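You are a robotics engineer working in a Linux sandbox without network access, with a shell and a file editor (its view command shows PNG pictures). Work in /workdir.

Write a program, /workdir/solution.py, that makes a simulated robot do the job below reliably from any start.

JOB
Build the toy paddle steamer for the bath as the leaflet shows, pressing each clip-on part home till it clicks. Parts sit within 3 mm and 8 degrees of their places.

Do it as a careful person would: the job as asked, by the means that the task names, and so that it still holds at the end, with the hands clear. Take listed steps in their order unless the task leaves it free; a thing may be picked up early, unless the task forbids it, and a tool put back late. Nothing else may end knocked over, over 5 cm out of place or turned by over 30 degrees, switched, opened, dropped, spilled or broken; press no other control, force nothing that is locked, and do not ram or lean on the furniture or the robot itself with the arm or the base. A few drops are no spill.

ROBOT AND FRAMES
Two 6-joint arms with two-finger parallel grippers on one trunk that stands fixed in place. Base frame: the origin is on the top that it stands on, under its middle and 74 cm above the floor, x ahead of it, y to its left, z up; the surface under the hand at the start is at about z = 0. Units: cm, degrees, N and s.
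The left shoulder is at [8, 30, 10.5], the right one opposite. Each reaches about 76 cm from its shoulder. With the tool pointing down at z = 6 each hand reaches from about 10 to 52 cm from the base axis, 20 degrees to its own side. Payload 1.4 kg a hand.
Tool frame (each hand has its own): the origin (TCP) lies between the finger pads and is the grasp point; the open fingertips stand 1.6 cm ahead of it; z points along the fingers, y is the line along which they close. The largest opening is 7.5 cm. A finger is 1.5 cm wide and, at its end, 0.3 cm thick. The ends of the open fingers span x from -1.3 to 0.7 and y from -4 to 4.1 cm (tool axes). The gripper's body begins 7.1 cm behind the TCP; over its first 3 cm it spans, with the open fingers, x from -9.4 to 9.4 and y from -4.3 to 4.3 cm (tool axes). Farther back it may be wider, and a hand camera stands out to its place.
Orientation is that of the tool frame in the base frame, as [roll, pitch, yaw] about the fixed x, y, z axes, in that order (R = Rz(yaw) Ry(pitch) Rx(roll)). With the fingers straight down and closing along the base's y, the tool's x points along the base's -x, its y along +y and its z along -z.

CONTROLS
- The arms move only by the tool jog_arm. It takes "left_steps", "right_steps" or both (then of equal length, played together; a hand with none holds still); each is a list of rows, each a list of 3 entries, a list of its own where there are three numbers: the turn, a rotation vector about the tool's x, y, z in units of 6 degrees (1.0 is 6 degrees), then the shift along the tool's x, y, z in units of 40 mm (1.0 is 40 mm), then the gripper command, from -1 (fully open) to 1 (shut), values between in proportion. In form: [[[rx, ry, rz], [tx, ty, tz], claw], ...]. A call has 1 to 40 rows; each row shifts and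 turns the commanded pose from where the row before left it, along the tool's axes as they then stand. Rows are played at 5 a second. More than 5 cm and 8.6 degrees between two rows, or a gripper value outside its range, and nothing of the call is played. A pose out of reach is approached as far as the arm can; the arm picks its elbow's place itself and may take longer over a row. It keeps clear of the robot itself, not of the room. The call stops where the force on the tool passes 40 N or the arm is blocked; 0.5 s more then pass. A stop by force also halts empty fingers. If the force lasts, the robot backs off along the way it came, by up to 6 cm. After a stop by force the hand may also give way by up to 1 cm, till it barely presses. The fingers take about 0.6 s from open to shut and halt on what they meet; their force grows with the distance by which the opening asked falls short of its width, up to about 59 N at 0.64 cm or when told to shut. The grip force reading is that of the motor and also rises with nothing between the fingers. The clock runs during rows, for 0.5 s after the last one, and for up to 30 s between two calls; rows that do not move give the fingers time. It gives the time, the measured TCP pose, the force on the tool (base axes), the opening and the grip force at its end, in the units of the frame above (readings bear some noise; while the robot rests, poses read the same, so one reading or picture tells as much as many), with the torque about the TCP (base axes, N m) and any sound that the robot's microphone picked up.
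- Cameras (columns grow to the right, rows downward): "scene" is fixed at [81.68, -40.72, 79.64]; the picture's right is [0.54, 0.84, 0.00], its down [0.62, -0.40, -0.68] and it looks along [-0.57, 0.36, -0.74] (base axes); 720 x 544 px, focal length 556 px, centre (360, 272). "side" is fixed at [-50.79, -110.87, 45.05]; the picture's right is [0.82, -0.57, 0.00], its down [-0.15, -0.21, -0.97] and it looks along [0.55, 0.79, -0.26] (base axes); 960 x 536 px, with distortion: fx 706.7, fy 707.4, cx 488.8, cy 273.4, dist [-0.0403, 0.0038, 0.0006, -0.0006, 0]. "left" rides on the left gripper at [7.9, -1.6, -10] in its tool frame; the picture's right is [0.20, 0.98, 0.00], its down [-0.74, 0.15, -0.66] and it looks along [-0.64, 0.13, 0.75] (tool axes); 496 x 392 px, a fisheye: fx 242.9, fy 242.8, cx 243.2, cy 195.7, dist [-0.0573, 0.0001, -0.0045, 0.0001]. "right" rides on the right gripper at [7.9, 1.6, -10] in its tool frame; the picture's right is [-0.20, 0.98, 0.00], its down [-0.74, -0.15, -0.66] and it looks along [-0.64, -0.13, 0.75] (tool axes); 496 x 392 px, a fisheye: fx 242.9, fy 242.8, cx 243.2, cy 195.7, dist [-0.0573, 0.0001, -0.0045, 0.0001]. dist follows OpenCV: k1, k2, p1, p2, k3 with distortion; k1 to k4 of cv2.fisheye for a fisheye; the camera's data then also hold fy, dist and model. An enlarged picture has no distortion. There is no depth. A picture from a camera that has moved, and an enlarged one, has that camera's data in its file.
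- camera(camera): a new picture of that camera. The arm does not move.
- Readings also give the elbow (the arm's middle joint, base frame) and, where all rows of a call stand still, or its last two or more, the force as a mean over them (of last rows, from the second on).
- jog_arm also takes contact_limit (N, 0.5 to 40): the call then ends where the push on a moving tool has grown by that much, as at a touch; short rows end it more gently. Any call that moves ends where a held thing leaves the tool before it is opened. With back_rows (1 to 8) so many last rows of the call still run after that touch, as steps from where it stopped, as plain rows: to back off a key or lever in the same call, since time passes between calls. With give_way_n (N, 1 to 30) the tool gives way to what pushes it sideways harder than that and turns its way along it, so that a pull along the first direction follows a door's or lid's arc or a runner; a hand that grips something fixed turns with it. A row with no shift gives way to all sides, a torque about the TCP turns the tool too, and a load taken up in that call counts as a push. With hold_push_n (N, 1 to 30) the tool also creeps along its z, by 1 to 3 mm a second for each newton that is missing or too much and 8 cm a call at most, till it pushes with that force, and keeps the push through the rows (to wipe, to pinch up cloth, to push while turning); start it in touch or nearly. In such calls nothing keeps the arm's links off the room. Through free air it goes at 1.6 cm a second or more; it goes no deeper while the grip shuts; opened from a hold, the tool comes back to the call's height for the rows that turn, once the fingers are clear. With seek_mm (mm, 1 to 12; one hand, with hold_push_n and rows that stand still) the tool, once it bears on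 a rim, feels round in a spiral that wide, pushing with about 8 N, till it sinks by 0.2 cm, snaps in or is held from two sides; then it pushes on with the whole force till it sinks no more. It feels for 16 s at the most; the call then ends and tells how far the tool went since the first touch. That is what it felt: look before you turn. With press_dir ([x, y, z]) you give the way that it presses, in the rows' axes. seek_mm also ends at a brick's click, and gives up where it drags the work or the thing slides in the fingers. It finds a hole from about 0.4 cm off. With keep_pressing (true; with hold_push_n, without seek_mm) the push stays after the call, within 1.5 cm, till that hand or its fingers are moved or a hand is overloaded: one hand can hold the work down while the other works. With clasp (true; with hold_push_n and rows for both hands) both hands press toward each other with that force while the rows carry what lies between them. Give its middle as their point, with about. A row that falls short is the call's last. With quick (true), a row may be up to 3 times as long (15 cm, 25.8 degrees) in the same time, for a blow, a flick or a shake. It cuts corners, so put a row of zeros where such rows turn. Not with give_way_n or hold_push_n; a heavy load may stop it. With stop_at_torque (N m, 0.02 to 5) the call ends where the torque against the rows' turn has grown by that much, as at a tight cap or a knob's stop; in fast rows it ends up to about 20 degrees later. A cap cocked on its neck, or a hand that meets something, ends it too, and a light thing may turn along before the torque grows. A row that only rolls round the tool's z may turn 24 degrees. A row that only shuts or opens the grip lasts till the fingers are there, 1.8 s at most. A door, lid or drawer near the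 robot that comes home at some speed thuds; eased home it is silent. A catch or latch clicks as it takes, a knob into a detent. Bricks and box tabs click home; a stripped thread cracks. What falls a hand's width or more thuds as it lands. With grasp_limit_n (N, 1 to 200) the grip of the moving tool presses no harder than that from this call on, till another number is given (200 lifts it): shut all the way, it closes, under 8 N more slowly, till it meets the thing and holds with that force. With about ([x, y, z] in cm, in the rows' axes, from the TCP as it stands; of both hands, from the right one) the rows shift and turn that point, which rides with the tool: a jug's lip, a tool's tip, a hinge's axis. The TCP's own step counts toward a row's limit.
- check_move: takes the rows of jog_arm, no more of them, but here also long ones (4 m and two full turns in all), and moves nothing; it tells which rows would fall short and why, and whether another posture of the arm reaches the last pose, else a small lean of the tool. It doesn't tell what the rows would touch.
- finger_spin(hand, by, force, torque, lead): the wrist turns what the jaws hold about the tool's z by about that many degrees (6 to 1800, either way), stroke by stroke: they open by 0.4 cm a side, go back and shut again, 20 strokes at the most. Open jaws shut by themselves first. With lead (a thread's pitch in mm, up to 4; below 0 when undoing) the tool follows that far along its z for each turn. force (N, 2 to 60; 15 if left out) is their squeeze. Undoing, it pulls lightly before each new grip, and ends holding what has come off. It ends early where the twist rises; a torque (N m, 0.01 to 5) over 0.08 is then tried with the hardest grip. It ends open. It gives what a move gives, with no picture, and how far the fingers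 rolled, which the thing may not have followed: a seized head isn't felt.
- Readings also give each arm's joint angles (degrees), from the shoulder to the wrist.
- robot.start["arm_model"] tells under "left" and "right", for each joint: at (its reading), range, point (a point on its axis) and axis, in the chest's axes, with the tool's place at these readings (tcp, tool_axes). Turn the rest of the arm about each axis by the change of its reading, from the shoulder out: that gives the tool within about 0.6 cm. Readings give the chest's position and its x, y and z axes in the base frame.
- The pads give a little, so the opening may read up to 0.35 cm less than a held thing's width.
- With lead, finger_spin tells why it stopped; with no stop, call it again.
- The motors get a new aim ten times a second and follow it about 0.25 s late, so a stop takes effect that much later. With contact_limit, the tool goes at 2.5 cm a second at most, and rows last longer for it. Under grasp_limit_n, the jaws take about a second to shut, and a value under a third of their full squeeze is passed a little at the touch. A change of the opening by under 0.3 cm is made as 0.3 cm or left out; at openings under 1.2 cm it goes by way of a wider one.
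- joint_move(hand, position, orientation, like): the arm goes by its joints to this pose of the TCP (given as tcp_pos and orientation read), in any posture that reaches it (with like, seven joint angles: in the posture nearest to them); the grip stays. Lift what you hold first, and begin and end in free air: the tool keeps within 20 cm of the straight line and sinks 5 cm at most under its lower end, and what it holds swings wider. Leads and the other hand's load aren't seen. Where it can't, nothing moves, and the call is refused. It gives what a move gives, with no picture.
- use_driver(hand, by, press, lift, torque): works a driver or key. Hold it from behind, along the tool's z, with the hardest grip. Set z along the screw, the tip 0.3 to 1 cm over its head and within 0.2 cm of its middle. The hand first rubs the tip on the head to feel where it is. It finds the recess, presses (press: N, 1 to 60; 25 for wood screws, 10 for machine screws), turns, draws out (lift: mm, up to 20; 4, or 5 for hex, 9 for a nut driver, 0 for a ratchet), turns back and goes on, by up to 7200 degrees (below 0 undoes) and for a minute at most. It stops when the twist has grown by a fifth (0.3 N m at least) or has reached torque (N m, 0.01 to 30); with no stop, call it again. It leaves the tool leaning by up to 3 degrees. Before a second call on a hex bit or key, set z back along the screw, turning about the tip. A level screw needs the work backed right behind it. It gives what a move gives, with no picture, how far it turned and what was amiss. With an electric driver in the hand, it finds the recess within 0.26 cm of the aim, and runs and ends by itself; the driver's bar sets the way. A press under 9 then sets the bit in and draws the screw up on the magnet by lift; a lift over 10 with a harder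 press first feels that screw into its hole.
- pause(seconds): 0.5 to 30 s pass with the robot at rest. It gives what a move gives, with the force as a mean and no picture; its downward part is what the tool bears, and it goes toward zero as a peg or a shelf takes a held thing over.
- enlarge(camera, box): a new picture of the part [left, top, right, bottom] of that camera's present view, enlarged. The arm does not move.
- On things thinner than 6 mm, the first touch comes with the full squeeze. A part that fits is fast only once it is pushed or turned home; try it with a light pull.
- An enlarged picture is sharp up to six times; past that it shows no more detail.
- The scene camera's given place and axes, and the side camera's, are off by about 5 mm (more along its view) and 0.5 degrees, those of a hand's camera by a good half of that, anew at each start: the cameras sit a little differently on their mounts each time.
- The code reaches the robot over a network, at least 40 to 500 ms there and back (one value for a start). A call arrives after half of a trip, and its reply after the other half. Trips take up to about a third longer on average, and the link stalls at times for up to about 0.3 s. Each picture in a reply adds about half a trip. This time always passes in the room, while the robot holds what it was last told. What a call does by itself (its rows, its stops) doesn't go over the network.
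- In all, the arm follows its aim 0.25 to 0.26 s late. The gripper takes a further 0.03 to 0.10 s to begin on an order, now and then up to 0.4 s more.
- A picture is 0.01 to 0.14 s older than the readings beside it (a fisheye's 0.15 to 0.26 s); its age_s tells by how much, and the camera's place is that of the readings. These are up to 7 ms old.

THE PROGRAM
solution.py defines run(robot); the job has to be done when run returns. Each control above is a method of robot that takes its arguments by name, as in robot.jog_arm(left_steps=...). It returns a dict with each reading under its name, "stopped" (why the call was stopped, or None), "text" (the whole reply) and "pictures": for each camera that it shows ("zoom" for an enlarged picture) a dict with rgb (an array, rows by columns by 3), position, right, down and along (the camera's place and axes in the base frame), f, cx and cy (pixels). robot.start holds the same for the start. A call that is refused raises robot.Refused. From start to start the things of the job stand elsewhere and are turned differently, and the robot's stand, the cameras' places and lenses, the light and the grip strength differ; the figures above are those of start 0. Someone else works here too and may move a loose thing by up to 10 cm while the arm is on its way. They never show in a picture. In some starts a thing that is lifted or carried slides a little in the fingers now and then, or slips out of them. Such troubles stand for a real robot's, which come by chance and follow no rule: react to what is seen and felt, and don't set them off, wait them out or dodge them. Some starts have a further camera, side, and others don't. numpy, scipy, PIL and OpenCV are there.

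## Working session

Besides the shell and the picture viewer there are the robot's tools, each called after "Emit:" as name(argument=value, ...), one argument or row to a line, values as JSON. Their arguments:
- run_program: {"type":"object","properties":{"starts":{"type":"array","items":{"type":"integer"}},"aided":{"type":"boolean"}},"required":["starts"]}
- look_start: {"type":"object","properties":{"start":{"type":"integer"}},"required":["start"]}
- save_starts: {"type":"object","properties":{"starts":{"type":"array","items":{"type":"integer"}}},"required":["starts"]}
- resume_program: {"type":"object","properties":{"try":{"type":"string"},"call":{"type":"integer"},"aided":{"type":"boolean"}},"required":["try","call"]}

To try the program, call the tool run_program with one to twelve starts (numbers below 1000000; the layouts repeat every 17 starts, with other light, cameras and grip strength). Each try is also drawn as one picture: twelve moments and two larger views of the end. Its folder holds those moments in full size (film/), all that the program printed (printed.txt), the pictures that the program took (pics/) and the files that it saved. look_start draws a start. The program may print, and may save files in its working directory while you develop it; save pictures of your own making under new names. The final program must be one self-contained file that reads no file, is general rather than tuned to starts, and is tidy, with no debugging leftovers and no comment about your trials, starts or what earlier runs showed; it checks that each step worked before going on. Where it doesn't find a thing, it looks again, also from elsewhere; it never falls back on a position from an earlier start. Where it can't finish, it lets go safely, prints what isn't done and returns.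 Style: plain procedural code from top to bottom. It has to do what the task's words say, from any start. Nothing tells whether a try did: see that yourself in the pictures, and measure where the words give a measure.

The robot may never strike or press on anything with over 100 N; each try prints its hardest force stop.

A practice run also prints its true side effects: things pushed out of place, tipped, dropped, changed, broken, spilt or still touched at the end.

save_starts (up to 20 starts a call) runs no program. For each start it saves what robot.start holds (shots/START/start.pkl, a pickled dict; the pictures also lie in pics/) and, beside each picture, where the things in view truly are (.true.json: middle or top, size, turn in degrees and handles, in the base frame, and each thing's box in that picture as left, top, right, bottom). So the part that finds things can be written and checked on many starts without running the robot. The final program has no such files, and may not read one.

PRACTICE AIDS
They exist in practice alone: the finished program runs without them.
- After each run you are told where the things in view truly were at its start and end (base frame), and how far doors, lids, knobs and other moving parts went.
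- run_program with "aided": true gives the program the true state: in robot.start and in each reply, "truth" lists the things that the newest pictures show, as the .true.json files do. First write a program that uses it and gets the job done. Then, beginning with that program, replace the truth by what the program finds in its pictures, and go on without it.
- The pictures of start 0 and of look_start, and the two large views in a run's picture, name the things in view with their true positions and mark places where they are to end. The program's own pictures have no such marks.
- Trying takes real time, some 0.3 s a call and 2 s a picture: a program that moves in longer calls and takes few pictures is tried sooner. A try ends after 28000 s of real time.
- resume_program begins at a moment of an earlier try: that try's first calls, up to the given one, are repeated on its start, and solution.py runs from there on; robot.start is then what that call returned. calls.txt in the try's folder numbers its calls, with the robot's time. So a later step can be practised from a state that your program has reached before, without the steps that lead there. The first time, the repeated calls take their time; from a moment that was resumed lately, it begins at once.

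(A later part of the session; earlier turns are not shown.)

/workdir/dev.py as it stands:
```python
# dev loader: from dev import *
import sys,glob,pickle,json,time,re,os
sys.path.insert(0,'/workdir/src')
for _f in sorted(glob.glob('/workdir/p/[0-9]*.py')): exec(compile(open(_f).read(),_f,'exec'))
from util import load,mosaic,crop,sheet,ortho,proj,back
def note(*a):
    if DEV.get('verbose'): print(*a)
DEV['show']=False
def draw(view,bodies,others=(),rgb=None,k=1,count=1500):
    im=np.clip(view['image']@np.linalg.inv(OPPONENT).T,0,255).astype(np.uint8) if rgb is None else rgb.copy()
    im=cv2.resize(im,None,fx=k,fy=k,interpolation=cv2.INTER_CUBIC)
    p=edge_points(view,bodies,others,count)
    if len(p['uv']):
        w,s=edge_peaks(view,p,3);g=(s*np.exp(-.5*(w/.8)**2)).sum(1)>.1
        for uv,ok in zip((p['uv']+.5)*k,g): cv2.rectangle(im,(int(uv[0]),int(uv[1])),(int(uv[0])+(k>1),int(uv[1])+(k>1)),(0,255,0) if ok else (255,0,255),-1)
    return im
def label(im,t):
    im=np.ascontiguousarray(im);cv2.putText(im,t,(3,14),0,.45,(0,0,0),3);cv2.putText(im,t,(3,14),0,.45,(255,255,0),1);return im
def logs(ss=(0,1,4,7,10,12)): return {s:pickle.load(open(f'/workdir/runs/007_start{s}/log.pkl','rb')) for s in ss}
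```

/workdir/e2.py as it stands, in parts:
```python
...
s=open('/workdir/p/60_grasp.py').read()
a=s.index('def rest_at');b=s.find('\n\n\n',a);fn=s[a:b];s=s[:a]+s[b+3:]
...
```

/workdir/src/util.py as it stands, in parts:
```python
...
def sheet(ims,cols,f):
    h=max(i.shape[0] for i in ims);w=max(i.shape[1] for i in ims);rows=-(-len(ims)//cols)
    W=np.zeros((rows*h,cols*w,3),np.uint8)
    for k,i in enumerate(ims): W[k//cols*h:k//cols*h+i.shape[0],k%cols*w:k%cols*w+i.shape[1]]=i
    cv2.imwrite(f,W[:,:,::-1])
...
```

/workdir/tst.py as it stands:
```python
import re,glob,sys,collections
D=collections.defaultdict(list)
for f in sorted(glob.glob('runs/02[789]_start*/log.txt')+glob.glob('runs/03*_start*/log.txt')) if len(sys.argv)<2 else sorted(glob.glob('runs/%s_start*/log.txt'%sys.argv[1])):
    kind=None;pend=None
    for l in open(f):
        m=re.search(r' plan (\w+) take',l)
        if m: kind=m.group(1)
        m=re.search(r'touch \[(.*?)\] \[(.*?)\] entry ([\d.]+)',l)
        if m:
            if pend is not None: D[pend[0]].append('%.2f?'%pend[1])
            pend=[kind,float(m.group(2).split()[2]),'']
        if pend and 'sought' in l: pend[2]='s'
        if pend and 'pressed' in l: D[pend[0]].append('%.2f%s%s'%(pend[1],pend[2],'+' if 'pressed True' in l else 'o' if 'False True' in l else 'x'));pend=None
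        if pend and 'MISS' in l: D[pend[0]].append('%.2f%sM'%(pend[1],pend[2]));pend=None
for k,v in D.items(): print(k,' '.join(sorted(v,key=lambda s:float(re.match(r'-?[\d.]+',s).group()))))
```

Emit:
run_program(
  starts=[103,123,142,160,179,197,215,234,252,270,288,301],
)

```text
start 103: the program ran to its end; ended at 1486 s after 1102 calls; force stops 0; side effects: none; picture: runs/034_start103/film.png
truly, at the start (base frame, cm): ballast weight middle [53.1, 30.9, 1.6], turned 6.0 degrees; clockwork motor middle [45.8, 34.0, 3.2], turned -34.0 degrees; paddle shaft middle [36.5, 11.6, 3.5], turned 64.0 degrees; boat deck middle [28.6, -7.5, 2.5], turned -90.0 degrees; life ring middle [24.3, 10.4, 1.3], turned 78.0 degrees; life ring middle [23.7, 34.9, 0.4], turned 81.0 degrees; cargo barrel middle [45.7, 24.6, 2.2], turned -96.0 degrees; lookout basket middle [29.3, 26.6, 1.7], turned 14.0 degrees; winding knob middle [38.7, 25.1, 1.5], turned -37.0 degrees; boat cabin middle [47.4, -30.0, 2.9], turned -90.0 degrees; paddle guard middle [32.1, -31.6, 2.1], turned -136.0 degrees; boat funnel middle [40.8, -23.1, 1.9], turned 90.0 degrees; paddle guard middle [16.1, -12.7, 1.2], turned -92.0 degrees; boat funnel middle [48.3, -50.5, 1.0], turned 79.0 degrees; wheelhouse middle [42.3, -47.0, 2.1], turned 29.0 degrees; wheelhouse roof middle [31.2, -24.0, 1.7], turned 91.0 degrees
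truly, at the end (base frame, cm): ballast weight middle [42.5, -11.1, 2.6], turned -91.0 degrees; clockwork motor middle [42.5, -0.6, 4.1], turned -90.0 degrees; paddle shaft middle [42.6, -7.1, 4.0], turned 90.0 degrees; boat deck middle [42.5, -7.5, 5.7], turned -90.0 degrees; life ring middle [48.1, -7.0, 7.8], turned 43.0 degrees; life ring middle [37.1, -7.1, 7.8], turned -48.0 degrees; cargo barrel middle [42.6, -14.5, 6.6], turned 169.0 degrees; lookout basket middle [42.6, -17.0, 11.6], turned -119.0 degrees; winding knob middle [42.5, -0.6, 7.1], turned 92.0 degrees; boat cabin middle [42.5, -7.9, 7.3], turned -89.0 degrees; paddle guard middle [37.0, -7.1, 6.8], turned -90.0 degrees; boat funnel middle [42.5, -4.6, 10.6], turned 129.0 degrees; paddle guard middle [48.0, -7.0, 6.8], turned 90.0 degrees; boat funnel middle [42.5, -7.6, 10.6], turned -52.0 degrees; wheelhouse middle [42.6, -11.0, 9.8], turned 91.0 degrees; wheelhouse roof middle [42.6, -11.0, 11.5], turned -15.0 degrees

start 123: the program ran to its end; ended at 2303 s after 1302 calls; force stops 0; side effects: none; picture: runs/034_start123/film.png
truly, at the start (base frame, cm): ballast weight middle [32.5, 15.8, 2.1], turned 106.0 degrees; clockwork motor middle [47.3, 28.6, 3.6], turned 102.0 degrees; paddle shaft middle [43.4, 13.4, 3.5], turned -90.0 degrees; boat deck middle [28.6, -7.5, 2.5], turned -90.0 degrees; life ring middle [16.5, 7.7, 0.4], turned 96.0 degrees; life ring middle [10.0, 16.0, 0.4], turned 135.0 degrees; cargo barrel middle [52.5, 17.4, 1.3], turned -107.0 degrees; lookout basket middle [27.3, 31.3, 1.7], turned 3.0 degrees; winding knob middle [38.3, 26.5, 1.5], turned -157.0 degrees; boat cabin middle [47.6, -33.1, 2.9], turned 79.0 degrees; paddle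 guard middle [36.3, -36.2, 2.1], turned 179.0 degrees; boat funnel middle [50.0, -18.0, 1.9], turned 164.0 degrees; paddle guard middle [17.1, -19.4, 1.2], turned 140.0 degrees; boat funnel middle [45.2, -43.7, 1.9], turned -33.0 degrees; wheelhouse middle [50.6, -42.6, 2.4], turned 161.0 degrees; wheelhouse roof middle [31.9, -24.6, 1.7], turned 23.0 degrees
truly, at the end (base frame, cm): ballast weight middle [42.4, -10.9, 2.6], turned 90.0 degrees; clockwork motor middle [42.5, -0.4, 4.1], turned 90.0 degrees; paddle shaft middle [42.5, -6.9, 4.0], turned -90.0 degrees; boat deck middle [42.4, -7.5, 5.7], turned -90.0 degrees; life ring middle [47.9, -6.9, 7.8], turned 34.0 degrees; life ring middle [36.9, -7.0, 7.8], turned -45.0 degrees; cargo barrel middle [42.4, -14.4, 6.6], turned -177.0 degrees; lookout basket middle [42.5, -16.9, 11.6], turned 76.0 degrees; winding knob middle [42.5, -0.4, 7.1], turned 91.0 degrees; boat cabin middle [42.4, -7.9, 7.3], turned -90.0 degrees; paddle guard middle [36.9, -7.0, 6.8], turned 90.0 degrees; boat funnel middle [42.4, -4.6, 10.6], turned 116.0 degrees; paddle guard middle [47.9, -6.9, 6.8], turned 90.0 degrees; boat funnel middle [42.4, -7.6, 10.6], turned 129.0 degrees; wheelhouse middle [42.4, -11.0, 9.8], turned -89.0 degrees; wheelhouse roof middle [42.4, -11.0, 11.5], turned -151.0 degrees

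start 142: the program ran to its end; ended at 1884 s after 1228 calls; force stops 0; side effects: none; picture: runs/034_start142/film.png
truly, at the start (base frame, cm): ballast weight middle [52.9, 28.9, 1.6], turned 93.0 degrees; clockwork motor middle [34.8, 33.9, 3.2], turned -136.0 degrees; paddle shaft middle [43.4, 13.4, 3.5], turned -90.0 degrees; boat deck middle [22.0, -8.7, 1.9], turned 53.0 degrees; life ring middle [4.5, 10.0, 0.4], turned -27.0 degrees; life ring middle [20.9, 35.2, 0.4], turned -154.0 degrees; cargo barrel middle [47.0, 26.8, 2.2], turned 165.0 degrees; lookout basket middle [31.3, 12.4, 1.7], turned 66.0 degrees; winding knob middle [40.6, 30.5, 1.5], turned -33.0 degrees; boat cabin middle [47.4, -30.0, 2.9], turned -90.0 degrees; paddle guard middle [37.2, -29.0, 2.1], turned -165.0 degrees; boat funnel middle [39.9, -23.8, 1.9], turned -28.0 degrees; paddle guard middle [25.9, -39.5, 2.1], turned 97.0 degrees; boat funnel middle [42.5, -50.2, 1.0], turned 131.0 degrees; wheelhouse middle [49.6, -45.6, 2.4], turned 134.0 degrees; wheelhouse roof middle [37.7, -36.3, 1.7], turned 157.0 degrees
truly, at the end (base frame, cm): ballast weight middle [42.4, -11.1, 2.6], turned -90.0 degrees; clockwork motor middle [42.5, -0.7, 4.1], turned 90.0 degrees; paddle shaft middle [42.4, -7.0, 4.0], turned -90.0 degrees; boat deck middle [42.5, -7.6, 5.7], turned -90.0 degrees; life ring middle [48.0, -7.0, 7.8], turned -92.0 degrees; life ring middle [37.0, -7.1, 7.8], turned -53.0 degrees; cargo barrel middle [42.5, -14.5, 6.6], turned 92.0 degrees; lookout basket middle [42.4, -17.0, 11.6], turned 7.0 degrees; winding knob middle [42.5, -0.7, 7.1], turned 91.0 degrees; boat cabin middle [42.5, -8.0, 7.3], turned -90.0 degrees; paddle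 guard middle [37.0, -7.1, 6.8], turned 90.0 degrees; boat funnel middle [42.5, -4.7, 10.6], turned 174.0 degrees; paddle guard middle [48.0, -7.1, 6.8], turned 90.0 degrees; boat funnel middle [42.5, -7.7, 10.6], turned 31.0 degrees; wheelhouse middle [42.5, -11.1, 9.8], turned 91.0 degrees; wheelhouse roof middle [42.5, -11.1, 11.5], turned 160.0 degrees

start 160: the program ran to its end; ended at 2225 s after 1307 calls; force stops 0; side effects: none; picture: runs/034_start160/film.png
truly, at the start (base frame, cm): ballast weight middle [53.9, 38.0, 1.3], turned -56.0 degrees; clockwork motor middle [47.4, 26.0, 3.6], turned -90.0 degrees; paddle shaft middle [43.4, 18.4, 3.5], turned -90.0 degrees; boat deck middle [28.6, -2.5, 2.5], turned -90.0 degrees; life ring middle [28.8, 26.9, 1.3], turned -35.0 degrees; life ring middle [29.2, 41.8, 0.4], turned -105.0 degrees; cargo barrel middle [36.8, 29.6, 2.2], turned 142.0 degrees; lookout basket middle [14.4, 16.1, 0.8], turned -161.0 degrees; winding knob middle [38.2, 34.9, 1.5], turned -87.0 degrees; boat cabin middle [47.4, -25.0, 2.9], turned -90.0 degrees; paddle guard middle [31.4, -24.5, 2.4], turned -90.0 degrees; boat funnel middle [42.0, -24.9, 1.9], turned -80.0 degrees; paddle guard middle [16.2, -4.9, 1.2], turned 85.0 degrees; boat funnel middle [40.6, -34.5, 1.9], turned 22.0 degrees; wheelhouse middle [36.7, -40.4, 2.4], turned 48.0 degrees; wheelhouse roof middle [49.8, -42.3, 1.3], turned 49.0 degrees
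truly, at the end (base frame, cm): ballast weight middle [42.4, -6.1, 2.7], turned -90.0 degrees; clockwork motor middle [42.4, 4.4, 4.1], turned -90.0 degrees; paddle shaft middle [42.6, -2.1, 4.0], turned -89.0 degrees; boat deck middle [42.5, -2.5, 5.7], turned -90.0 degrees; life ring middle [37.0, -2.1, 7.8], turned 112.0 degrees; life ring middle [48.0, -2.1, 7.8], turned 154.0 degrees; cargo barrel middle [42.5, -9.5, 6.6], turned 119.0 degrees; lookout basket middle [42.5, -12.0, 11.6], turned 143.0 degrees; winding knob middle [42.4, 4.4, 7.1], turned 89.0 degrees; boat cabin middle [42.5, -2.9, 7.3], turned -90.0 degrees; paddle guard middle [48.0, -2.0, 6.8], turned -90.0 degrees; boat funnel middle [42.5, 0.4, 10.6], turned 98.0 degrees; paddle guard middle [37.0, -2.1, 6.8], turned 90.0 degrees; boat funnel middle [42.5, -2.6, 10.6], turned 173.0 degrees; wheelhouse middle [42.5, -6.0, 9.8], turned 91.0 degrees; wheelhouse roof middle [42.5, -6.0, 11.5], turned -127.0 degrees

start 179: the program ran to its end; ended at 1587 s after 1123 calls; force stops 0; side effects: none; picture: runs/034_start179/film.png
truly, at the start (base frame, cm): ballast weight middle [44.2, 25.6, 2.1], turned -36.0 degrees; clockwork motor middle [47.3, 19.3, 3.6], turned 0.0 degrees; paddle shaft middle [43.4, 13.4, 3.5], turned -90.0 degrees; boat deck middle [25.9, -1.9, 2.5], turned 104.0 degrees; life ring middle [22.0, 19.4, 1.3], turned -152.0 degrees; life ring middle [12.5, 15.4, 0.4], turned 138.0 degrees; cargo barrel middle [36.6, 27.4, 2.2], turned -66.0 degrees; lookout basket middle [27.9, 23.8, 1.7], turned -173.0 degrees; winding knob middle [35.5, 31.7, 1.5], turned 74.0 degrees; boat cabin middle [47.4, -30.0, 2.9], turned -90.0 degrees; paddle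 guard middle [32.6, -33.4, 2.1], turned 66.0 degrees; boat funnel middle [42.7, -25.5, 1.9], turned -5.0 degrees; paddle guard middle [20.6, -34.6, 1.9], turned 67.0 degrees; boat funnel middle [31.7, -21.7, 1.9], turned -72.0 degrees; wheelhouse middle [49.9, -43.7, 2.4], turned 64.0 degrees; wheelhouse roof middle [42.0, -43.0, 1.7], turned -116.0 degrees
truly, at the end (base frame, cm): ballast weight middle [42.4, -10.9, 2.6], turned -90.0 degrees; clockwork motor middle [42.5, -0.6, 4.1], turned -90.0 degrees; paddle shaft middle [42.4, -6.9, 4.0], turned -89.0 degrees; boat deck middle [42.5, -7.5, 5.7], turned -90.0 degrees; life ring middle [37.0, -7.0, 7.8], turned -69.0 degrees; life ring middle [48.0, -7.0, 7.8], turned 132.0 degrees; cargo barrel middle [42.5, -14.5, 6.6], turned -83.0 degrees; lookout basket middle [42.4, -17.0, 11.6], turned -167.0 degrees; winding knob middle [42.5, -0.6, 7.1], turned 91.0 degrees; boat cabin middle [42.5, -7.9, 7.3], turned -90.0 degrees; paddle guard middle [48.0, -7.0, 6.8], turned 90.0 degrees; boat funnel middle [42.5, -4.6, 10.6], turned 157.0 degrees; paddle guard middle [37.0, -6.9, 6.8], turned 90.0 degrees; boat funnel middle [42.5, -7.6, 10.6], turned 173.0 degrees; wheelhouse middle [42.5, -11.0, 9.8], turned 90.0 degrees; wheelhouse roof middle [42.5, -11.0, 11.5], turned 83.0 degrees

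start 197: the program ran to its end; ended at 1854 s after 1276 calls; force stops 0; side effects: none; picture: runs/034_start197/film.png
truly, at the start (base frame, cm): ballast weight middle [44.2, 15.1, 2.1], turned -4.0 degrees; clockwork motor middle [50.1, 11.6, 3.6], turned 95.0 degrees; paddle shaft middle [43.4, 3.4, 3.5], turned -90.0 degrees; boat deck middle [27.3, -11.9, 2.5], turned 83.0 degrees; life ring middle [20.0, 4.0, 0.4], turned 92.0 degrees; life ring middle [13.0, 6.2, 0.4], turned 142.0 degrees; cargo barrel middle [43.1, 19.2, 2.2], turned 82.0 degrees; lookout basket middle [19.9, 10.4, 1.1], turned 89.0 degrees; winding knob middle [37.5, 20.6, 1.5], turned 176.0 degrees; boat cabin middle [46.7, -41.1, 2.9], turned -121.0 degrees; paddle guard middle [34.0, -40.9, 2.1], turned 124.0 degrees; boat funnel middle [50.0, -27.2, 1.9], turned 166.0 degrees; paddle guard middle [17.1, -40.3, 1.2], turned 109.0 degrees; boat funnel middle [34.1, -57.7, 1.0], turned -84.0 degrees; wheelhouse middle [45.2, -57.3, 2.1], turned -138.0 degrees; wheelhouse roof middle [49.5, -50.5, 1.7], turned -92.0 degrees
truly, at the end (base frame, cm): ballast weight middle [42.4, -21.1, 2.6], turned -90.0 degrees; clockwork motor middle [42.5, -10.7, 4.1], turned 90.0 degrees; paddle shaft middle [42.6, -17.0, 4.0], turned -90.0 degrees; boat deck middle [42.5, -17.6, 5.7], turned -90.0 degrees; life ring middle [48.0, -17.0, 7.8], turned -157.0 degrees; life ring middle [37.0, -17.0, 7.8], turned -74.0 degrees; cargo barrel middle [42.5, -24.5, 6.6], turned 136.0 degrees; lookout basket middle [42.5, -27.0, 11.6], turned -82.0 degrees; winding knob middle [42.5, -10.7, 7.1], turned 91.0 degrees; boat cabin middle [42.5, -18.0, 7.3], turned -90.0 degrees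; paddle guard middle [37.0, -17.1, 6.8], turned 90.0 degrees; boat funnel middle [42.5, -14.7, 10.6], turned 155.0 degrees; paddle guard middle [48.0, -17.1, 6.8], turned 90.0 degrees; boat funnel middle [42.5, -17.7, 10.6], turned 82.0 degrees; wheelhouse middle [42.5, -21.1, 9.8], turned -89.0 degrees; wheelhouse roof middle [42.5, -21.1, 11.5], turned 94.0 degrees

start 215: the program ran to its end; ended at 1085 s after 860 calls; force stops 1, the hardest at 40 N; side effects: steamer toy hull tipped; steamer toy deck is still touched; picture: runs/034_start215/film.png
truly, at the start (base frame, cm): ballast weight middle [40.2, 34.9, 1.3], turned -114.0 degrees; clockwork motor middle [48.2, 34.3, 3.0], turned 149.0 degrees; paddle shaft middle [43.4, 13.4, 3.5], turned -90.0 degrees; boat deck middle [23.7, -7.9, 2.0], turned 178.0 degrees; life ring middle [25.3, 7.5, 1.3], turned -24.0 degrees; life ring middle [30.5, 32.4, 1.1], turned 147.0 degrees; cargo barrel middle [50.9, 25.4, 2.2], turned -157.0 degrees; lookout basket middle [9.1, 4.3, 0.8], turned 166.0 degrees; winding knob middle [38.7, 28.7, 1.5], turned -169.0 degrees; boat cabin middle [40.2, -42.0, 2.9], turned -69.0 degrees; paddle guard middle [31.4, -29.5, 2.4], turned -90.0 degrees; boat funnel middle [51.2, -12.5, 1.8], turned 90.0 degrees; paddle guard middle [23.1, -38.3, 2.1], turned -45.0 degrees; boat funnel middle [30.5, -17.3, 1.9], turned 126.0 degrees; wheelhouse middle [37.3, -27.3, 2.4], turned -160.0 degrees; wheelhouse roof middle [50.6, -46.9, 1.4], turned -13.0 degrees
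truly, at the end (base frame, cm): ballast weight middle [54.7, -7.1, 1.3], turned 14.0 degrees; clockwork motor middle [50.4, 3.7, 2.5], turned 52.0 degrees; paddle shaft middle [54.5, 1.0, 2.6], turned -10.0 degrees; boat deck middle [43.7, -5.3, 6.5], turned -88.0 degrees; life ring middle [25.4, 7.6, 1.3], turned -24.0 degrees; life ring middle [30.6, 32.6, 1.0], turned 147.0 degrees; cargo barrel middle [51.0, 25.4, 2.2], turned -157.0 degrees; lookout basket middle [9.1, 4.3, 0.8], turned 166.0 degrees; winding knob middle [38.8, 28.7, 1.5], turned -169.0 degrees; boat cabin middle [40.3, -41.9, 2.9], turned -69.0 degrees; paddle guard middle [31.5, -29.4, 2.4], turned -90.0 degrees; boat funnel middle [54.6, -9.9, 1.0], turned 88.0 degrees; paddle guard middle [23.2, -38.2, 2.1], turned -45.0 degrees; boat funnel middle [30.6, -17.3, 1.9], turned 126.0 degrees; wheelhouse middle [37.4, -27.2, 2.4], turned -160.0 degrees; wheelhouse roof middle [50.7, -46.9, 1.3], turned -14.0 degrees
CRASH RuntimeError: dev limit

start 234: the program ran to its end; ended at 1829 s after 1207 calls; force stops 0; side effects: none; picture: runs/034_start234/film.png
truly, at the start (base frame, cm): ballast weight middle [47.7, 10.2, 2.1], turned -95.0 degrees; clockwork motor middle [41.4, 21.3, 3.6], turned 84.0 degrees; paddle shaft middle [38.6, 5.4, 3.5], turned -12.0 degrees; boat deck middle [21.9, -17.0, 1.7], turned 179.0 degrees; life ring middle [14.1, 12.4, 0.4], turned -175.0 degrees; life ring middle [26.0, 15.5, 1.3], turned -178.0 degrees; cargo barrel middle [36.5, 19.7, 2.2], turned 179.0 degrees; lookout basket middle [25.5, 25.8, 0.8], turned -100.0 degrees; winding knob middle [45.5, 22.7, 0.9], turned 97.0 degrees; boat cabin middle [47.4, -40.0, 2.9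], turned -90.0 degrees; paddle guard middle [31.4, -39.5, 2.4], turned -90.0 degrees; boat funnel middle [42.3, -36.9, 1.9], turned 26.0 degrees; paddle guard middle [29.7, -55.5, 2.1], turned 11.0 degrees; boat funnel middle [36.2, -45.6, 1.9], turned -45.0 degrees; wheelhouse middle [36.5, -36.7, 2.4], turned 40.0 degrees; wheelhouse roof middle [38.2, -55.7, 1.7], turned -112.0 degrees
truly, at the end (base frame, cm): ballast weight middle [42.4, -21.1, 2.6], turned -180.0 degrees; clockwork motor middle [42.4, -10.6, 4.1], turned 90.0 degrees; paddle shaft middle [42.5, -17.1, 4.0], turned -90.0 degrees; boat deck middle [42.4, -17.5, 5.7], turned -90.0 degrees; life ring middle [47.9, -17.0, 7.8], turned 112.0 degrees; life ring middle [37.0, -17.1, 7.8], turned 151.0 degrees; cargo barrel middle [42.4, -24.5, 6.6], turned 37.0 degrees; lookout basket middle [42.5, -27.1, 11.6], turned 138.0 degrees; winding knob middle [42.4, -10.6, 7.1], turned 93.0 degrees; boat cabin middle [42.4, -17.9, 7.3], turned -90.0 degrees; paddle guard middle [47.9, -17.0, 6.8], turned -90.0 degrees; boat funnel middle [42.4, -14.6, 10.6], turned 151.0 degrees; paddle guard middle [36.9, -17.0, 6.8], turned 90.0 degrees; boat funnel middle [42.4, -17.6, 10.6], turned 113.0 degrees; wheelhouse middle [42.4, -21.0, 9.8], turned 90.0 degrees; wheelhouse roof middle [42.4, -21.0, 11.5], turned -167.0 degrees

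start 252: the program ran to its end; ended at 1775 s after 1271 calls; force stops 0; side effects: none; picture: runs/034_start252/film.png
truly, at the start (base frame, cm): ballast weight middle [51.6, 33.5, 1.6], turned 84.0 degrees; clockwork motor middle [44.8, 24.5, 3.6], turned -43.0 degrees; paddle shaft middle [43.4, 13.4, 3.5], turned -90.0 degrees; boat deck middle [21.5, 2.8, 1.9], turned 32.0 degrees; life ring middle [19.6, 10.7, 0.4], turned 106.0 degrees; life ring middle [25.0, 25.8, 1.3], turned -62.0 degrees; cargo barrel middle [37.4, 26.6, 2.2], turned 125.0 degrees; lookout basket middle [17.2, 35.6, 0.8], turned -127.0 degrees; winding knob middle [41.9, 32.8, 1.0], turned 178.0 degrees; boat cabin middle [47.4, -30.0, 2.9], turned -90.0 degrees; paddle guard middle [31.4, -29.5, 2.4], turned -90.0 degrees; boat funnel middle [39.4, -27.0, 3.2], turned -90.0 degrees; paddle guard middle [24.3, -39.6, 2.1], turned -52.0 degrees; boat funnel middle [47.6, -48.9, 1.0], turned -107.0 degrees; wheelhouse middle [37.7, -41.7, 2.4], turned -12.0 degrees; wheelhouse roof middle [43.0, -47.3, 1.3], turned 148.0 degrees
truly, at the end (base frame, cm): ballast weight middle [42.5, -11.0, 2.6], turned -91.0 degrees; clockwork motor middle [42.5, -0.7, 4.1], turned -90.0 degrees; paddle shaft middle [42.6, -7.0, 4.0], turned -90.0 degrees; boat deck middle [42.5, -7.6, 5.7], turned -90.0 degrees; life ring middle [48.1, -7.0, 7.8], turned 143.0 degrees; life ring middle [37.1, -7.2, 7.8], turned -22.0 degrees; cargo barrel middle [42.6, -14.6, 6.6], turned 0.0 degrees; lookout basket middle [42.4, -17.1, 11.6], turned -90.0 degrees; winding knob middle [42.5, -0.7, 7.1], turned 90.0 degrees; boat cabin middle [42.5, -8.0, 7.3], turned -90.0 degrees;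 paddle guard middle [48.0, -7.1, 6.8], turned 90.0 degrees; boat funnel middle [42.5, -7.7, 10.6], turned -46.0 degrees; paddle guard middle [37.0, -7.1, 6.8], turned 90.0 degrees; boat funnel middle [42.5, -4.7, 10.6], turned -127.0 degrees; wheelhouse middle [42.5, -11.1, 9.8], turned 91.0 degrees; wheelhouse roof middle [42.5, -11.1, 11.5], turned -35.0 degrees

start 270: the program ran to its end; ended at 1670 s after 1215 calls; force stops 0; side effects: none; picture: runs/034_start270/film.png
truly, at the start (base frame, cm): ballast weight middle [42.8, 26.9, 2.1], turned 99.0 degrees; clockwork motor middle [45.9, 32.2, 3.6], turned 171.0 degrees; paddle shaft middle [43.4, 18.4, 3.5], turned -90.0 degrees; boat deck middle [21.8, -3.6, 1.9], turned 175.0 degrees; life ring middle [14.8, 41.9, 0.4], turned 15.0 degrees; life ring middle [30.8, 14.9, 1.3], turned 43.0 degrees; cargo barrel middle [47.3, 39.3, 0.8], turned 18.0 degrees; lookout basket middle [18.4, 17.9, 0.8], turned 17.0 degrees; winding knob middle [41.0, 35.6, 1.5], turned 153.0 degrees; boat cabin middle [46.6, -26.1, 2.9], turned -58.0 degrees; paddle guard middle [31.4, -24.5, 2.4], turned -90.0 degrees; boat funnel middle [52.5, -14.5, 1.0], turned -1.0 degrees; paddle guard middle [23.2, -27.1, 2.1], turned 12.0 degrees; boat funnel middle [46.4, -39.6, 1.9], turned 92.0 degrees; wheelhouse middle [42.2, -42.7, 2.0], turned -173.0 degrees; wheelhouse roof middle [52.0, -36.3, 1.5], turned -159.0 degrees
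truly, at the end (base frame, cm): ballast weight middle [42.5, -6.1, 2.6], turned 90.0 degrees; clockwork motor middle [42.5, 4.4, 4.1], turned 90.0 degrees; paddle shaft middle [42.4, -2.0, 4.0], turned -89.0 degrees; boat deck middle [42.5, -2.5, 5.7], turned -90.0 degrees; life ring middle [37.0, -2.0, 7.8], turned 99.0 degrees; life ring middle [48.0, -1.9, 7.8], turned -6.0 degrees; cargo barrel middle [42.5, -9.4, 6.6], turned -33.0 degrees; lookout basket middle [42.5, -12.0, 11.6], turned -24.0 degrees; winding knob middle [42.5, 4.4, 7.1], turned 91.0 degrees; boat cabin middle [42.5, -2.9, 7.3], turned -90.0 degrees; paddle guard middle [48.0, -2.0, 6.8], turned -90.0 degrees; boat funnel middle [42.5, -2.6, 10.6], turned -40.0 degrees; paddle guard middle [37.0, -2.0, 6.8], turned 90.0 degrees; boat funnel middle [42.5, 0.4, 10.6], turned 54.0 degrees; wheelhouse middle [42.5, -6.0, 9.8], turned -90.0 degrees; wheelhouse roof middle [42.5, -6.0, 11.5], turned -85.0 degrees

start 288: the program ran to its end; ended at 1909 s after 1204 calls; force stops 0; side effects: none; picture: runs/034_start288/film.png
truly, at the start (base frame, cm): ballast weight middle [46.9, 31.2, 2.1], turned -149.0 degrees; clockwork motor middle [34.2, 23.9, 3.6], turned 46.0 degrees; paddle shaft middle [43.4, 13.4, 3.5], turned -90.0 degrees; boat deck middle [28.6, -7.5, 2.5], turned -90.0 degrees; life ring middle [21.4, 31.8, 1.0], turned -136.0 degrees; life ring middle [22.1, 24.6, 1.3], turned -179.0 degrees; cargo barrel middle [52.5, 32.6, 1.3], turned 136.0 degrees; lookout basket middle [13.0, 18.8, 0.8], turned -13.0 degrees; winding knob middle [43.4, 25.2, 1.5], turned -6.0 degrees; boat cabin middle [47.4, -30.0, 2.9], turned -90.0 degrees; paddle guard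 middle [34.8, -47.5, 1.8], turned -93.0 degrees; boat funnel middle [49.8, -19.5, 1.9], turned 31.0 degrees; paddle guard middle [14.9, -20.0, 1.2], turned -31.0 degrees; boat funnel middle [50.1, -45.1, 1.9], turned 130.0 degrees; wheelhouse middle [32.6, -32.7, 2.4], turned 2.0 degrees; wheelhouse roof middle [34.0, -26.5, 1.7], turned -95.0 degrees
truly, at the end (base frame, cm): ballast weight middle [42.5, -10.9, 2.6], turned 180.0 degrees; clockwork motor middle [42.5, -0.6, 4.1], turned -90.0 degrees; paddle shaft middle [42.6, -7.0, 4.0], turned 91.0 degrees; boat deck middle [42.5, -7.5, 5.7], turned -90.0 degrees; life ring middle [48.0, -7.0, 7.8], turned -22.0 degrees; life ring middle [37.1, -7.1, 7.8], turned -144.0 degrees; cargo barrel middle [42.5, -14.5, 6.6], turned 39.0 degrees; lookout basket middle [42.5, -17.0, 11.6], turned 137.0 degrees; winding knob middle [42.5, -0.6, 7.1], turned 92.0 degrees; boat cabin middle [42.5, -7.9, 7.3], turned -90.0 degrees; paddle guard middle [48.0, -7.0, 6.8], turned 90.0 degrees; boat funnel middle [42.5, -4.6, 10.6], turned 127.0 degrees; paddle guard middle [37.0, -7.0, 6.8], turned 90.0 degrees; boat funnel middle [42.5, -7.6, 10.6], turned 173.0 degrees; wheelhouse middle [42.5, -11.0, 9.8], turned 90.0 degrees; wheelhouse roof middle [42.5, -11.0, 11.5], turned -97.0 degrees

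start 301: the program ran to its end; ended at 3424 s after 2058 calls; force stops 0; side effects: none; picture: runs/034_start301/film.png
truly, at the start (base frame, cm): ballast weight middle [38.5, 43.2, 1.7], turned -149.0 degrees; clockwork motor middle [53.3, 30.3, 3.2], turned 139.0 degrees; paddle shaft middle [43.4, 23.4, 3.5], turned -90.0 degrees; boat deck middle [23.4, 7.6, 2.1], turned -6.0 degrees; life ring middle [20.7, 20.6, 0.9], turned 154.0 degrees; life ring middle [20.0, 29.0, 0.4], turned -150.0 degrees; cargo barrel middle [34.5, 40.9, 2.2], turned 167.0 degrees; lookout basket middle [14.2, 19.9, 0.8], turned 7.0 degrees; winding knob middle [44.7, 31.5, 1.5], turned -117.0 degrees; boat cabin middle [49.9, -22.3, 2.9], turned -2.0 degrees; paddle guard middle [31.4, -19.5, 2.4], turned -90.0 degrees; boat funnel middle [39.2, -13.8, 1.9], turned 134.0 degrees; paddle guard middle [20.2, -18.8, 1.8], turned 43.0 degrees; boat funnel middle [35.6, -19.6, 1.9], turned 131.0 degrees; wheelhouse middle [41.1, -37.0, 2.1], turned -173.0 degrees; wheelhouse roof middle [48.4, -28.6, 1.7], turned -83.0 degrees
truly, at the end (base frame, cm): ballast weight middle [42.4, -1.1, 2.6], turned 91.0 degrees; clockwork motor middle [42.4, 9.3, 4.1], turned 90.0 degrees; paddle shaft middle [42.5, 2.9, 4.0], turned -90.0 degrees; boat deck middle [42.4, 2.3, 5.7], turned -89.0 degrees; life ring middle [47.9, 3.0, 7.8], turned -132.0 degrees; life ring middle [37.0, 2.7, 7.8], turned 147.0 degrees; cargo barrel middle [42.6, -4.6, 6.6], turned -30.0 degrees; lookout basket middle [42.5, -7.0, 11.6], turned -43.0 degrees; winding knob middle [42.4, 9.3, 7.1], turned 89.0 degrees; boat cabin middle [42.5, 1.9, 7.3], turned -89.0 degrees; paddle guard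 middle [47.9, 2.9, 6.8], turned -89.0 degrees; boat funnel middle [42.4, 5.2, 10.6], turned 54.0 degrees; paddle guard middle [36.9, 2.8, 6.8], turned 91.0 degrees; boat funnel middle [42.4, 2.2, 10.6], turned 173.0 degrees; wheelhouse middle [42.5, -1.2, 9.8], turned -89.0 degrees; wheelhouse roof middle [42.5, -1.2, 11.5], turned 25.0 degrees
```

```bash
cd /workdir; cp -r p p_bak034; python sm.py 034 | cut -c1-260; python tst.py 034
```

```text
== 034_start103
   145 ballast: P5s LOST-ball P5 g m S on? OK
   297 deck: P4 g S on? OK
   401 lantern: P7s g P4 g SNAP on? OK
   667 guard: P7s P7s g P7s P3 g SNAP on? OK
   770 guard: P6s g P2 g SNAP on? OK
   917 funnel: P10 P3 g m SNAP on? OK
   1193 basket: P5s g P3 g on? OK
   1298 flag: P5 P18s P18s g P10 g SNAP on? OK
   1426 look_over: on? on? on?
== 034_start123
   207 ballast: P4 g m S on? OK
   374 deck: P3 g S m S on? OK
   694 knob: P11s P11s P11s P11s g P12s P12s P12s P12s g P12s P12s P12s P12s g P12s P12s P12s P12s g P8 g SNAP on? OK
   1089 guard: P7s P7s g P3 P7s g SNAP on? OK
   1232 guard: P6s P6s P7s g P2 g SNAP on? OK
   1552 funnel: P7s g P4 g SNAP on? OK
   1673 ring: P5 P5 g on? on? OK
   1870 basket: P5s g P3 g on? OK
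   2005 flag: P17s P17s g P13s P13s g m m on? on? P3 g SNAP on? OK
   2245 look_over: on? on? on?
== 034_start142
   172 ballast: P5s P5s P5s g P3 g m on? OK
   356 shaft: P3 g m on? OK
   435 deck: P4 g S on? on? OK
   1076 funnel: P6s g P4 g SNAP on? OK
   1428 flag: P21s P21s BLK P22s P22s g P18s P18s g P18s P18s g P18s P18s g P18s P18s g P14s P14s g on? on? P3 g SNAP on? OK
   1817 look_over: on? on? on?
== 034_start160
   155 motor: P2 g m on? OK
   374 deck: P4 g S on? OK
   525 lantern: P4 g m SNAP on? OK
   612 barrel: P3 g on? on? OK
   697 knob: P9s g on? P2 g SNAP on? OK
   921 guard: P3 P8 g m SNAP on? OK
   1023 guard: P8 g SLIP cut DROP LOST-guar P2 g SNAP on? OK
   1201 funnel: P8 P4 g m SNAP on? OK
   1291 funnel: P5s g P3 g SNAP on? OK
   1720 flag: P17s P17s g P17s P17s g P17s P17s g P17s P17s g P17s P17s g P17s P17s g P14s P14s g on? P3 g SNAP on? OK
   2167 look_over: on? on? on?
== 034_start179
   263 deck: P4 g S on? OK
   375 lantern: P7s g P4 g SNAP on? OK
   530 knob: P12s P12s P12s P12s g P8 g SNAP on? OK
   703 guard: P6 P9 LOST-guar P8s P9 P8 P9 G! P10 P9 g SNAP on? OK
   833 guard: P9 g m PB P6s g P2 g SNAP on? OK
   1073 funnel: P6s P6s g P3 P6s g m SNAP on? OK
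   1474 flag: P4 BLK P5 g SNAP on? OK
   1538 look_over: on? on? on?
== 034_start197
   145 motor: P4 BLK P4 g on? OK
   221 ballast: NP LOST-ball NP NP P6s P5s g P3 P3 g on? OK
   586 shaft: P2 g on? on? OK
   637 deck: P3 g S on? OK
   745 lantern: P7s g P4 g SNAP on? OK
   856 barrel: P4s g P2 g on? OK
   961 knob: P8 g m S SNAP on? OK
   1332 funnel: P7s g P4 g SNAP on? OK
   1643 flag: P18s P18s g P13s P13s g on? on? P4 g SNAP on? OK
   1803 look_over: on? on? on?
== 034_start215
   226 ballast: P7s LOST-ball P8s g P7s P7s P7s P5 g on? OK
   491 deck: P3 g STOP@525 PB P4 g PB P5 g m m PB P5 g m m m m m m PB P6 g PB P6 g m m S CRASH
== 034_start234
   181 ballast: P7s g P3 g on? OK
   359 deck: P3 g S m S m S on? OK
   646 knob: P14s P14s g P9 g m SNAP on? OK
   909 guard: P9s g P6s g P2 g SNAP on? OK
   1112 funnel: P4 P4 g m SNAP on? OK
   1175 funnel: P4 g m S SNAP on? OK
   1324 ring: P4 BLK P5 g on? OK
   1447 basket: P5s g P3 g on? OK
   1563 flag: P18s P18s g P18s P18s g P14s P14s g on? P4 g SNAP on? OK
   1779 look_over: on? on? on?
== 034_start252
   177 ballast: P5 g m S on? OK
   420 lantern: P9s g P4 g SNAP on? OK
   565 knob: P11s P11s g P8 g m S m S m S SNAP on? OK
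   834 guard: P3 P7s g m SNAP on? OK
   920 guard: P6s g P2 g SNAP on? OK
   1119 funnel: P6s g P4 g m SNAP on? OK
   1236 ring: P7 P5 SLIP g on? OK
   1354 roof: P2 g m S m S m PB P3 g m SNAP on? OK
   1563 basket: P5s g P2 g on? OK
   1727 look_over: on? on? on?
== 034_start270
   125 motor: pfunn7s g P2 g on? OK
   327 deck: P4 g S on? OK
   386 mast: P2 LOST-mast P2 g SNAP on? OK
   468 lantern: P7s g P4 g m SNAP on? OK
   580 barrel: P5s g P2 g on? OK
   681 knob: P12s P12s P12s g P8 g SNAP on? OK
   912 guard: P6s g P2 g SNAP on? OK
   1120 funnel: P6s g P4 g SNAP on? OK
   1233 ring: P5 P6 g on? on? OK
   1356 roof: P4 P6 g m S m PB P7 g SNAP on? OK
   1619 look_over: on? on? on?
== 034_start288
   267 ballast: P5 g m S on? OK
   342 shaft: P3 g PB P2 g on? OK
   485 deck: P3 g S on? OK
   607 lantern: P6 P7s g P4 g m SNAP on? OK
   969 guard: P10s P7s g P10s P3 g SNAP on? OK
   1088 guard: P9s g P6s g P2 g SNAP on? OK
   1700 flag: P14s P14s g m on? on? P3 g SNAP on? OK
   1838 look_over: on? on? on?
== 034_start301
   321 motor: P3 g m on? OK
   401 ballast: NP P4 g m on? OK
   566 deck: P4 g S on? OK
   702 lantern: NP NP NP NP NP NP FAIL
   1218 barrel: P3 g m S m PB P3 g m m S m PB P3 g on? OK
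   1575 knob: P9s g on? P2 g SNAP on? OK
   1693 cabin: P4s g P2 g SNAP on? OK
   1904 guard: P6s g P2 g SNAP on? OK
   2099 funnel: P4 P6s g m SNAP on? OK
   2182 funnel: P6s g P3 g SNAP on? OK
   2306 ring: P4 SLIP g on? OK
   2378 ring: NP NP PUSH P5 SLIP g on? OK
   2580 basket: P5s P6s BLK P6s P6s LOST-bask P4 g on? OK
   2789 flag: P18s P18s g P18s P18s g P18s P18s g P18s P18s g PB P18s P18s g P18s P18s g P15s P15s g m m on? on? P3 g SNAP on? OK
   3277 look_over: on? on? on?
   3302 lantern: P4 g m S SNAP on? OK
motor -0.09o -0.05o -0.03o -0.03o -0.02o -0.02o -0.01o -0.01o -0.00o 0.02o 0.06o 0.10o 0.67M 0.69M
ballast -0.13o -0.05o -0.02o 0.00o -0.00o 0.02o 0.17o 0.42o 0.45so 0.45x 0.49so 0.49so 0.50M 0.50M 0.50M 0.50M 0.54so 0.67M
shaft -0.01o 0.02o 0.03o 0.03o 0.05o 0.05x 0.05o 0.06o 0.06o 0.06o 0.10o 0.10o 0.10o
deck 0.17o 0.64x 0.67x 1.66so 1.66so 1.67so 1.69so 1.69sM 1.71sM 1.73so 1.75so 1.75so 1.76so 1.83so 1.84so 1.92sM 2.74M 2.76M 2.76M 2.78M 2.78M 2.78M 2.79M 2.85M
mast 0.11+ 0.14+ 0.14+ 0.16+ 0.18+ 0.23+ 0.23+ 0.24+ 0.24+ 0.25+ 0.31+
lantern 0.27+ 0.27+ 0.28+ 0.29+ 0.29+ 0.30+ 0.31+ 0.31+ 0.32+ 0.35+ 1.13M 1.20M 1.23M 1.37s+ 1.42M
barrel -0.05o 0.00o 0.00o 0.01o 0.01o 0.01o 0.02o 0.02o 0.07o 0.16x 0.16o 0.22sM 0.24x 0.27o 0.27sx 1.15M
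knob 0.04+ 0.11+ 0.20+ 0.20+ 0.23+ 0.27+ 0.27+ 0.28+ 0.29+ 0.44? 0.64? 1.23s+ 1.29M 1.29M 1.29M 1.31s+ 1.32sM 1.32sM
cabin 0.07+ 0.09+ 0.09+ 0.09+ 0.11+ 0.11+ 0.13+ 0.13+ 0.14+ 0.16+ 0.22+
guard 0.05+ 0.07+ 0.12+ 0.13+ 0.15+ 0.17+ 0.17+ 0.18+ 0.19+ 0.19+ 0.20+ 0.20+ 0.20+ 0.20+ 0.20+ 0.21+ 0.21+ 0.22+ 0.22+ 0.23+ 0.24+ 0.39+ 0.63M 1.25M 1.83M
wheelhouse 0.11+ 0.12+ 0.12+ 0.12+ 0.14+ 0.14+ 0.15+ 0.16+ 0.16+ 0.17+ 0.18+
funnel 0.12+ 0.16+ 0.18+ 0.20+ 0.21+ 0.24+ 0.29+ 0.30+ 0.32+ 0.32+ 0.33+ 0.34+ 0.34+ 0.35+ 0.35+ 0.36+ 0.38+ 0.40+ 0.43+ 0.44+ 0.47+ 0.97M 0.98s+ 1.06M 1.07M 1.10M 1.10M 1.11M 1.23M
ring -0.02o -0.01o -0.00o 0.01o 0.02o 0.02o 0.02o 0.02o 0.03o 0.03o 0.03o 0.03o 0.04o 0.04o 0.05o 0.05o 0.06o 0.06o 0.06o 0.06o 0.07o 0.31o
roof 0.14+ 0.15+ 0.16+ 0.16+ 0.19+ 0.19+ 0.20+ 0.20+ 0.23+ 0.23+ 0.25+ 0.55M 0.58M 0.65sM 0.66sM 0.69M 0.69sM
basket -0.01o -0.01o -0.01o 0.01o 0.03o 0.03o 0.03o 0.04o 0.07o 0.12o 0.13o
flag 0.22+ 0.23+ 0.24+ 0.26+ 0.28+ 0.29+ 0.29+ 0.29+ 0.30+ 0.32+ 0.34+ 0.41? 0.45? 0.47? 0.47? 0.49? 0.50? 0.58? 1.12M 1.17M 1.17M 1.21M 1.32M
```

```bash
cd /workdir && python - <<'E'
from dev import *
ims=[]
for d in sorted(glob.glob('runs/034_start*')):
    for h in ('right','left'):
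        f=d+'/end_%s.jpg'%h
        if os.path.exists(f):
            im=cv2.imread(f)[:,:,::-1];print(f,im.shape);ims.append(label(cv2.resize(im,(480,480)),d[-8:]+h));break
sheet(ims,4,'v/a.jpg')
E
```

```text
runs/034_start103/end_right.jpg (496, 496, 3)
runs/034_start123/end_right.jpg (496, 496, 3)
runs/034_start142/end_right.jpg (496, 496, 3)
runs/034_start160/end_right.jpg (496, 496, 3)
runs/034_start179/end_right.jpg (496, 496, 3)
runs/034_start197/end_right.jpg (496, 496, 3)
runs/034_start234/end_right.jpg (496, 496, 3)
runs/034_start252/end_right.jpg (496, 496, 3)
runs/034_start270/end_right.jpg (496, 496, 3)
runs/034_start288/end_right.jpg (496, 496, 3)
runs/034_start301/end_right.jpg (496, 496, 3)
```

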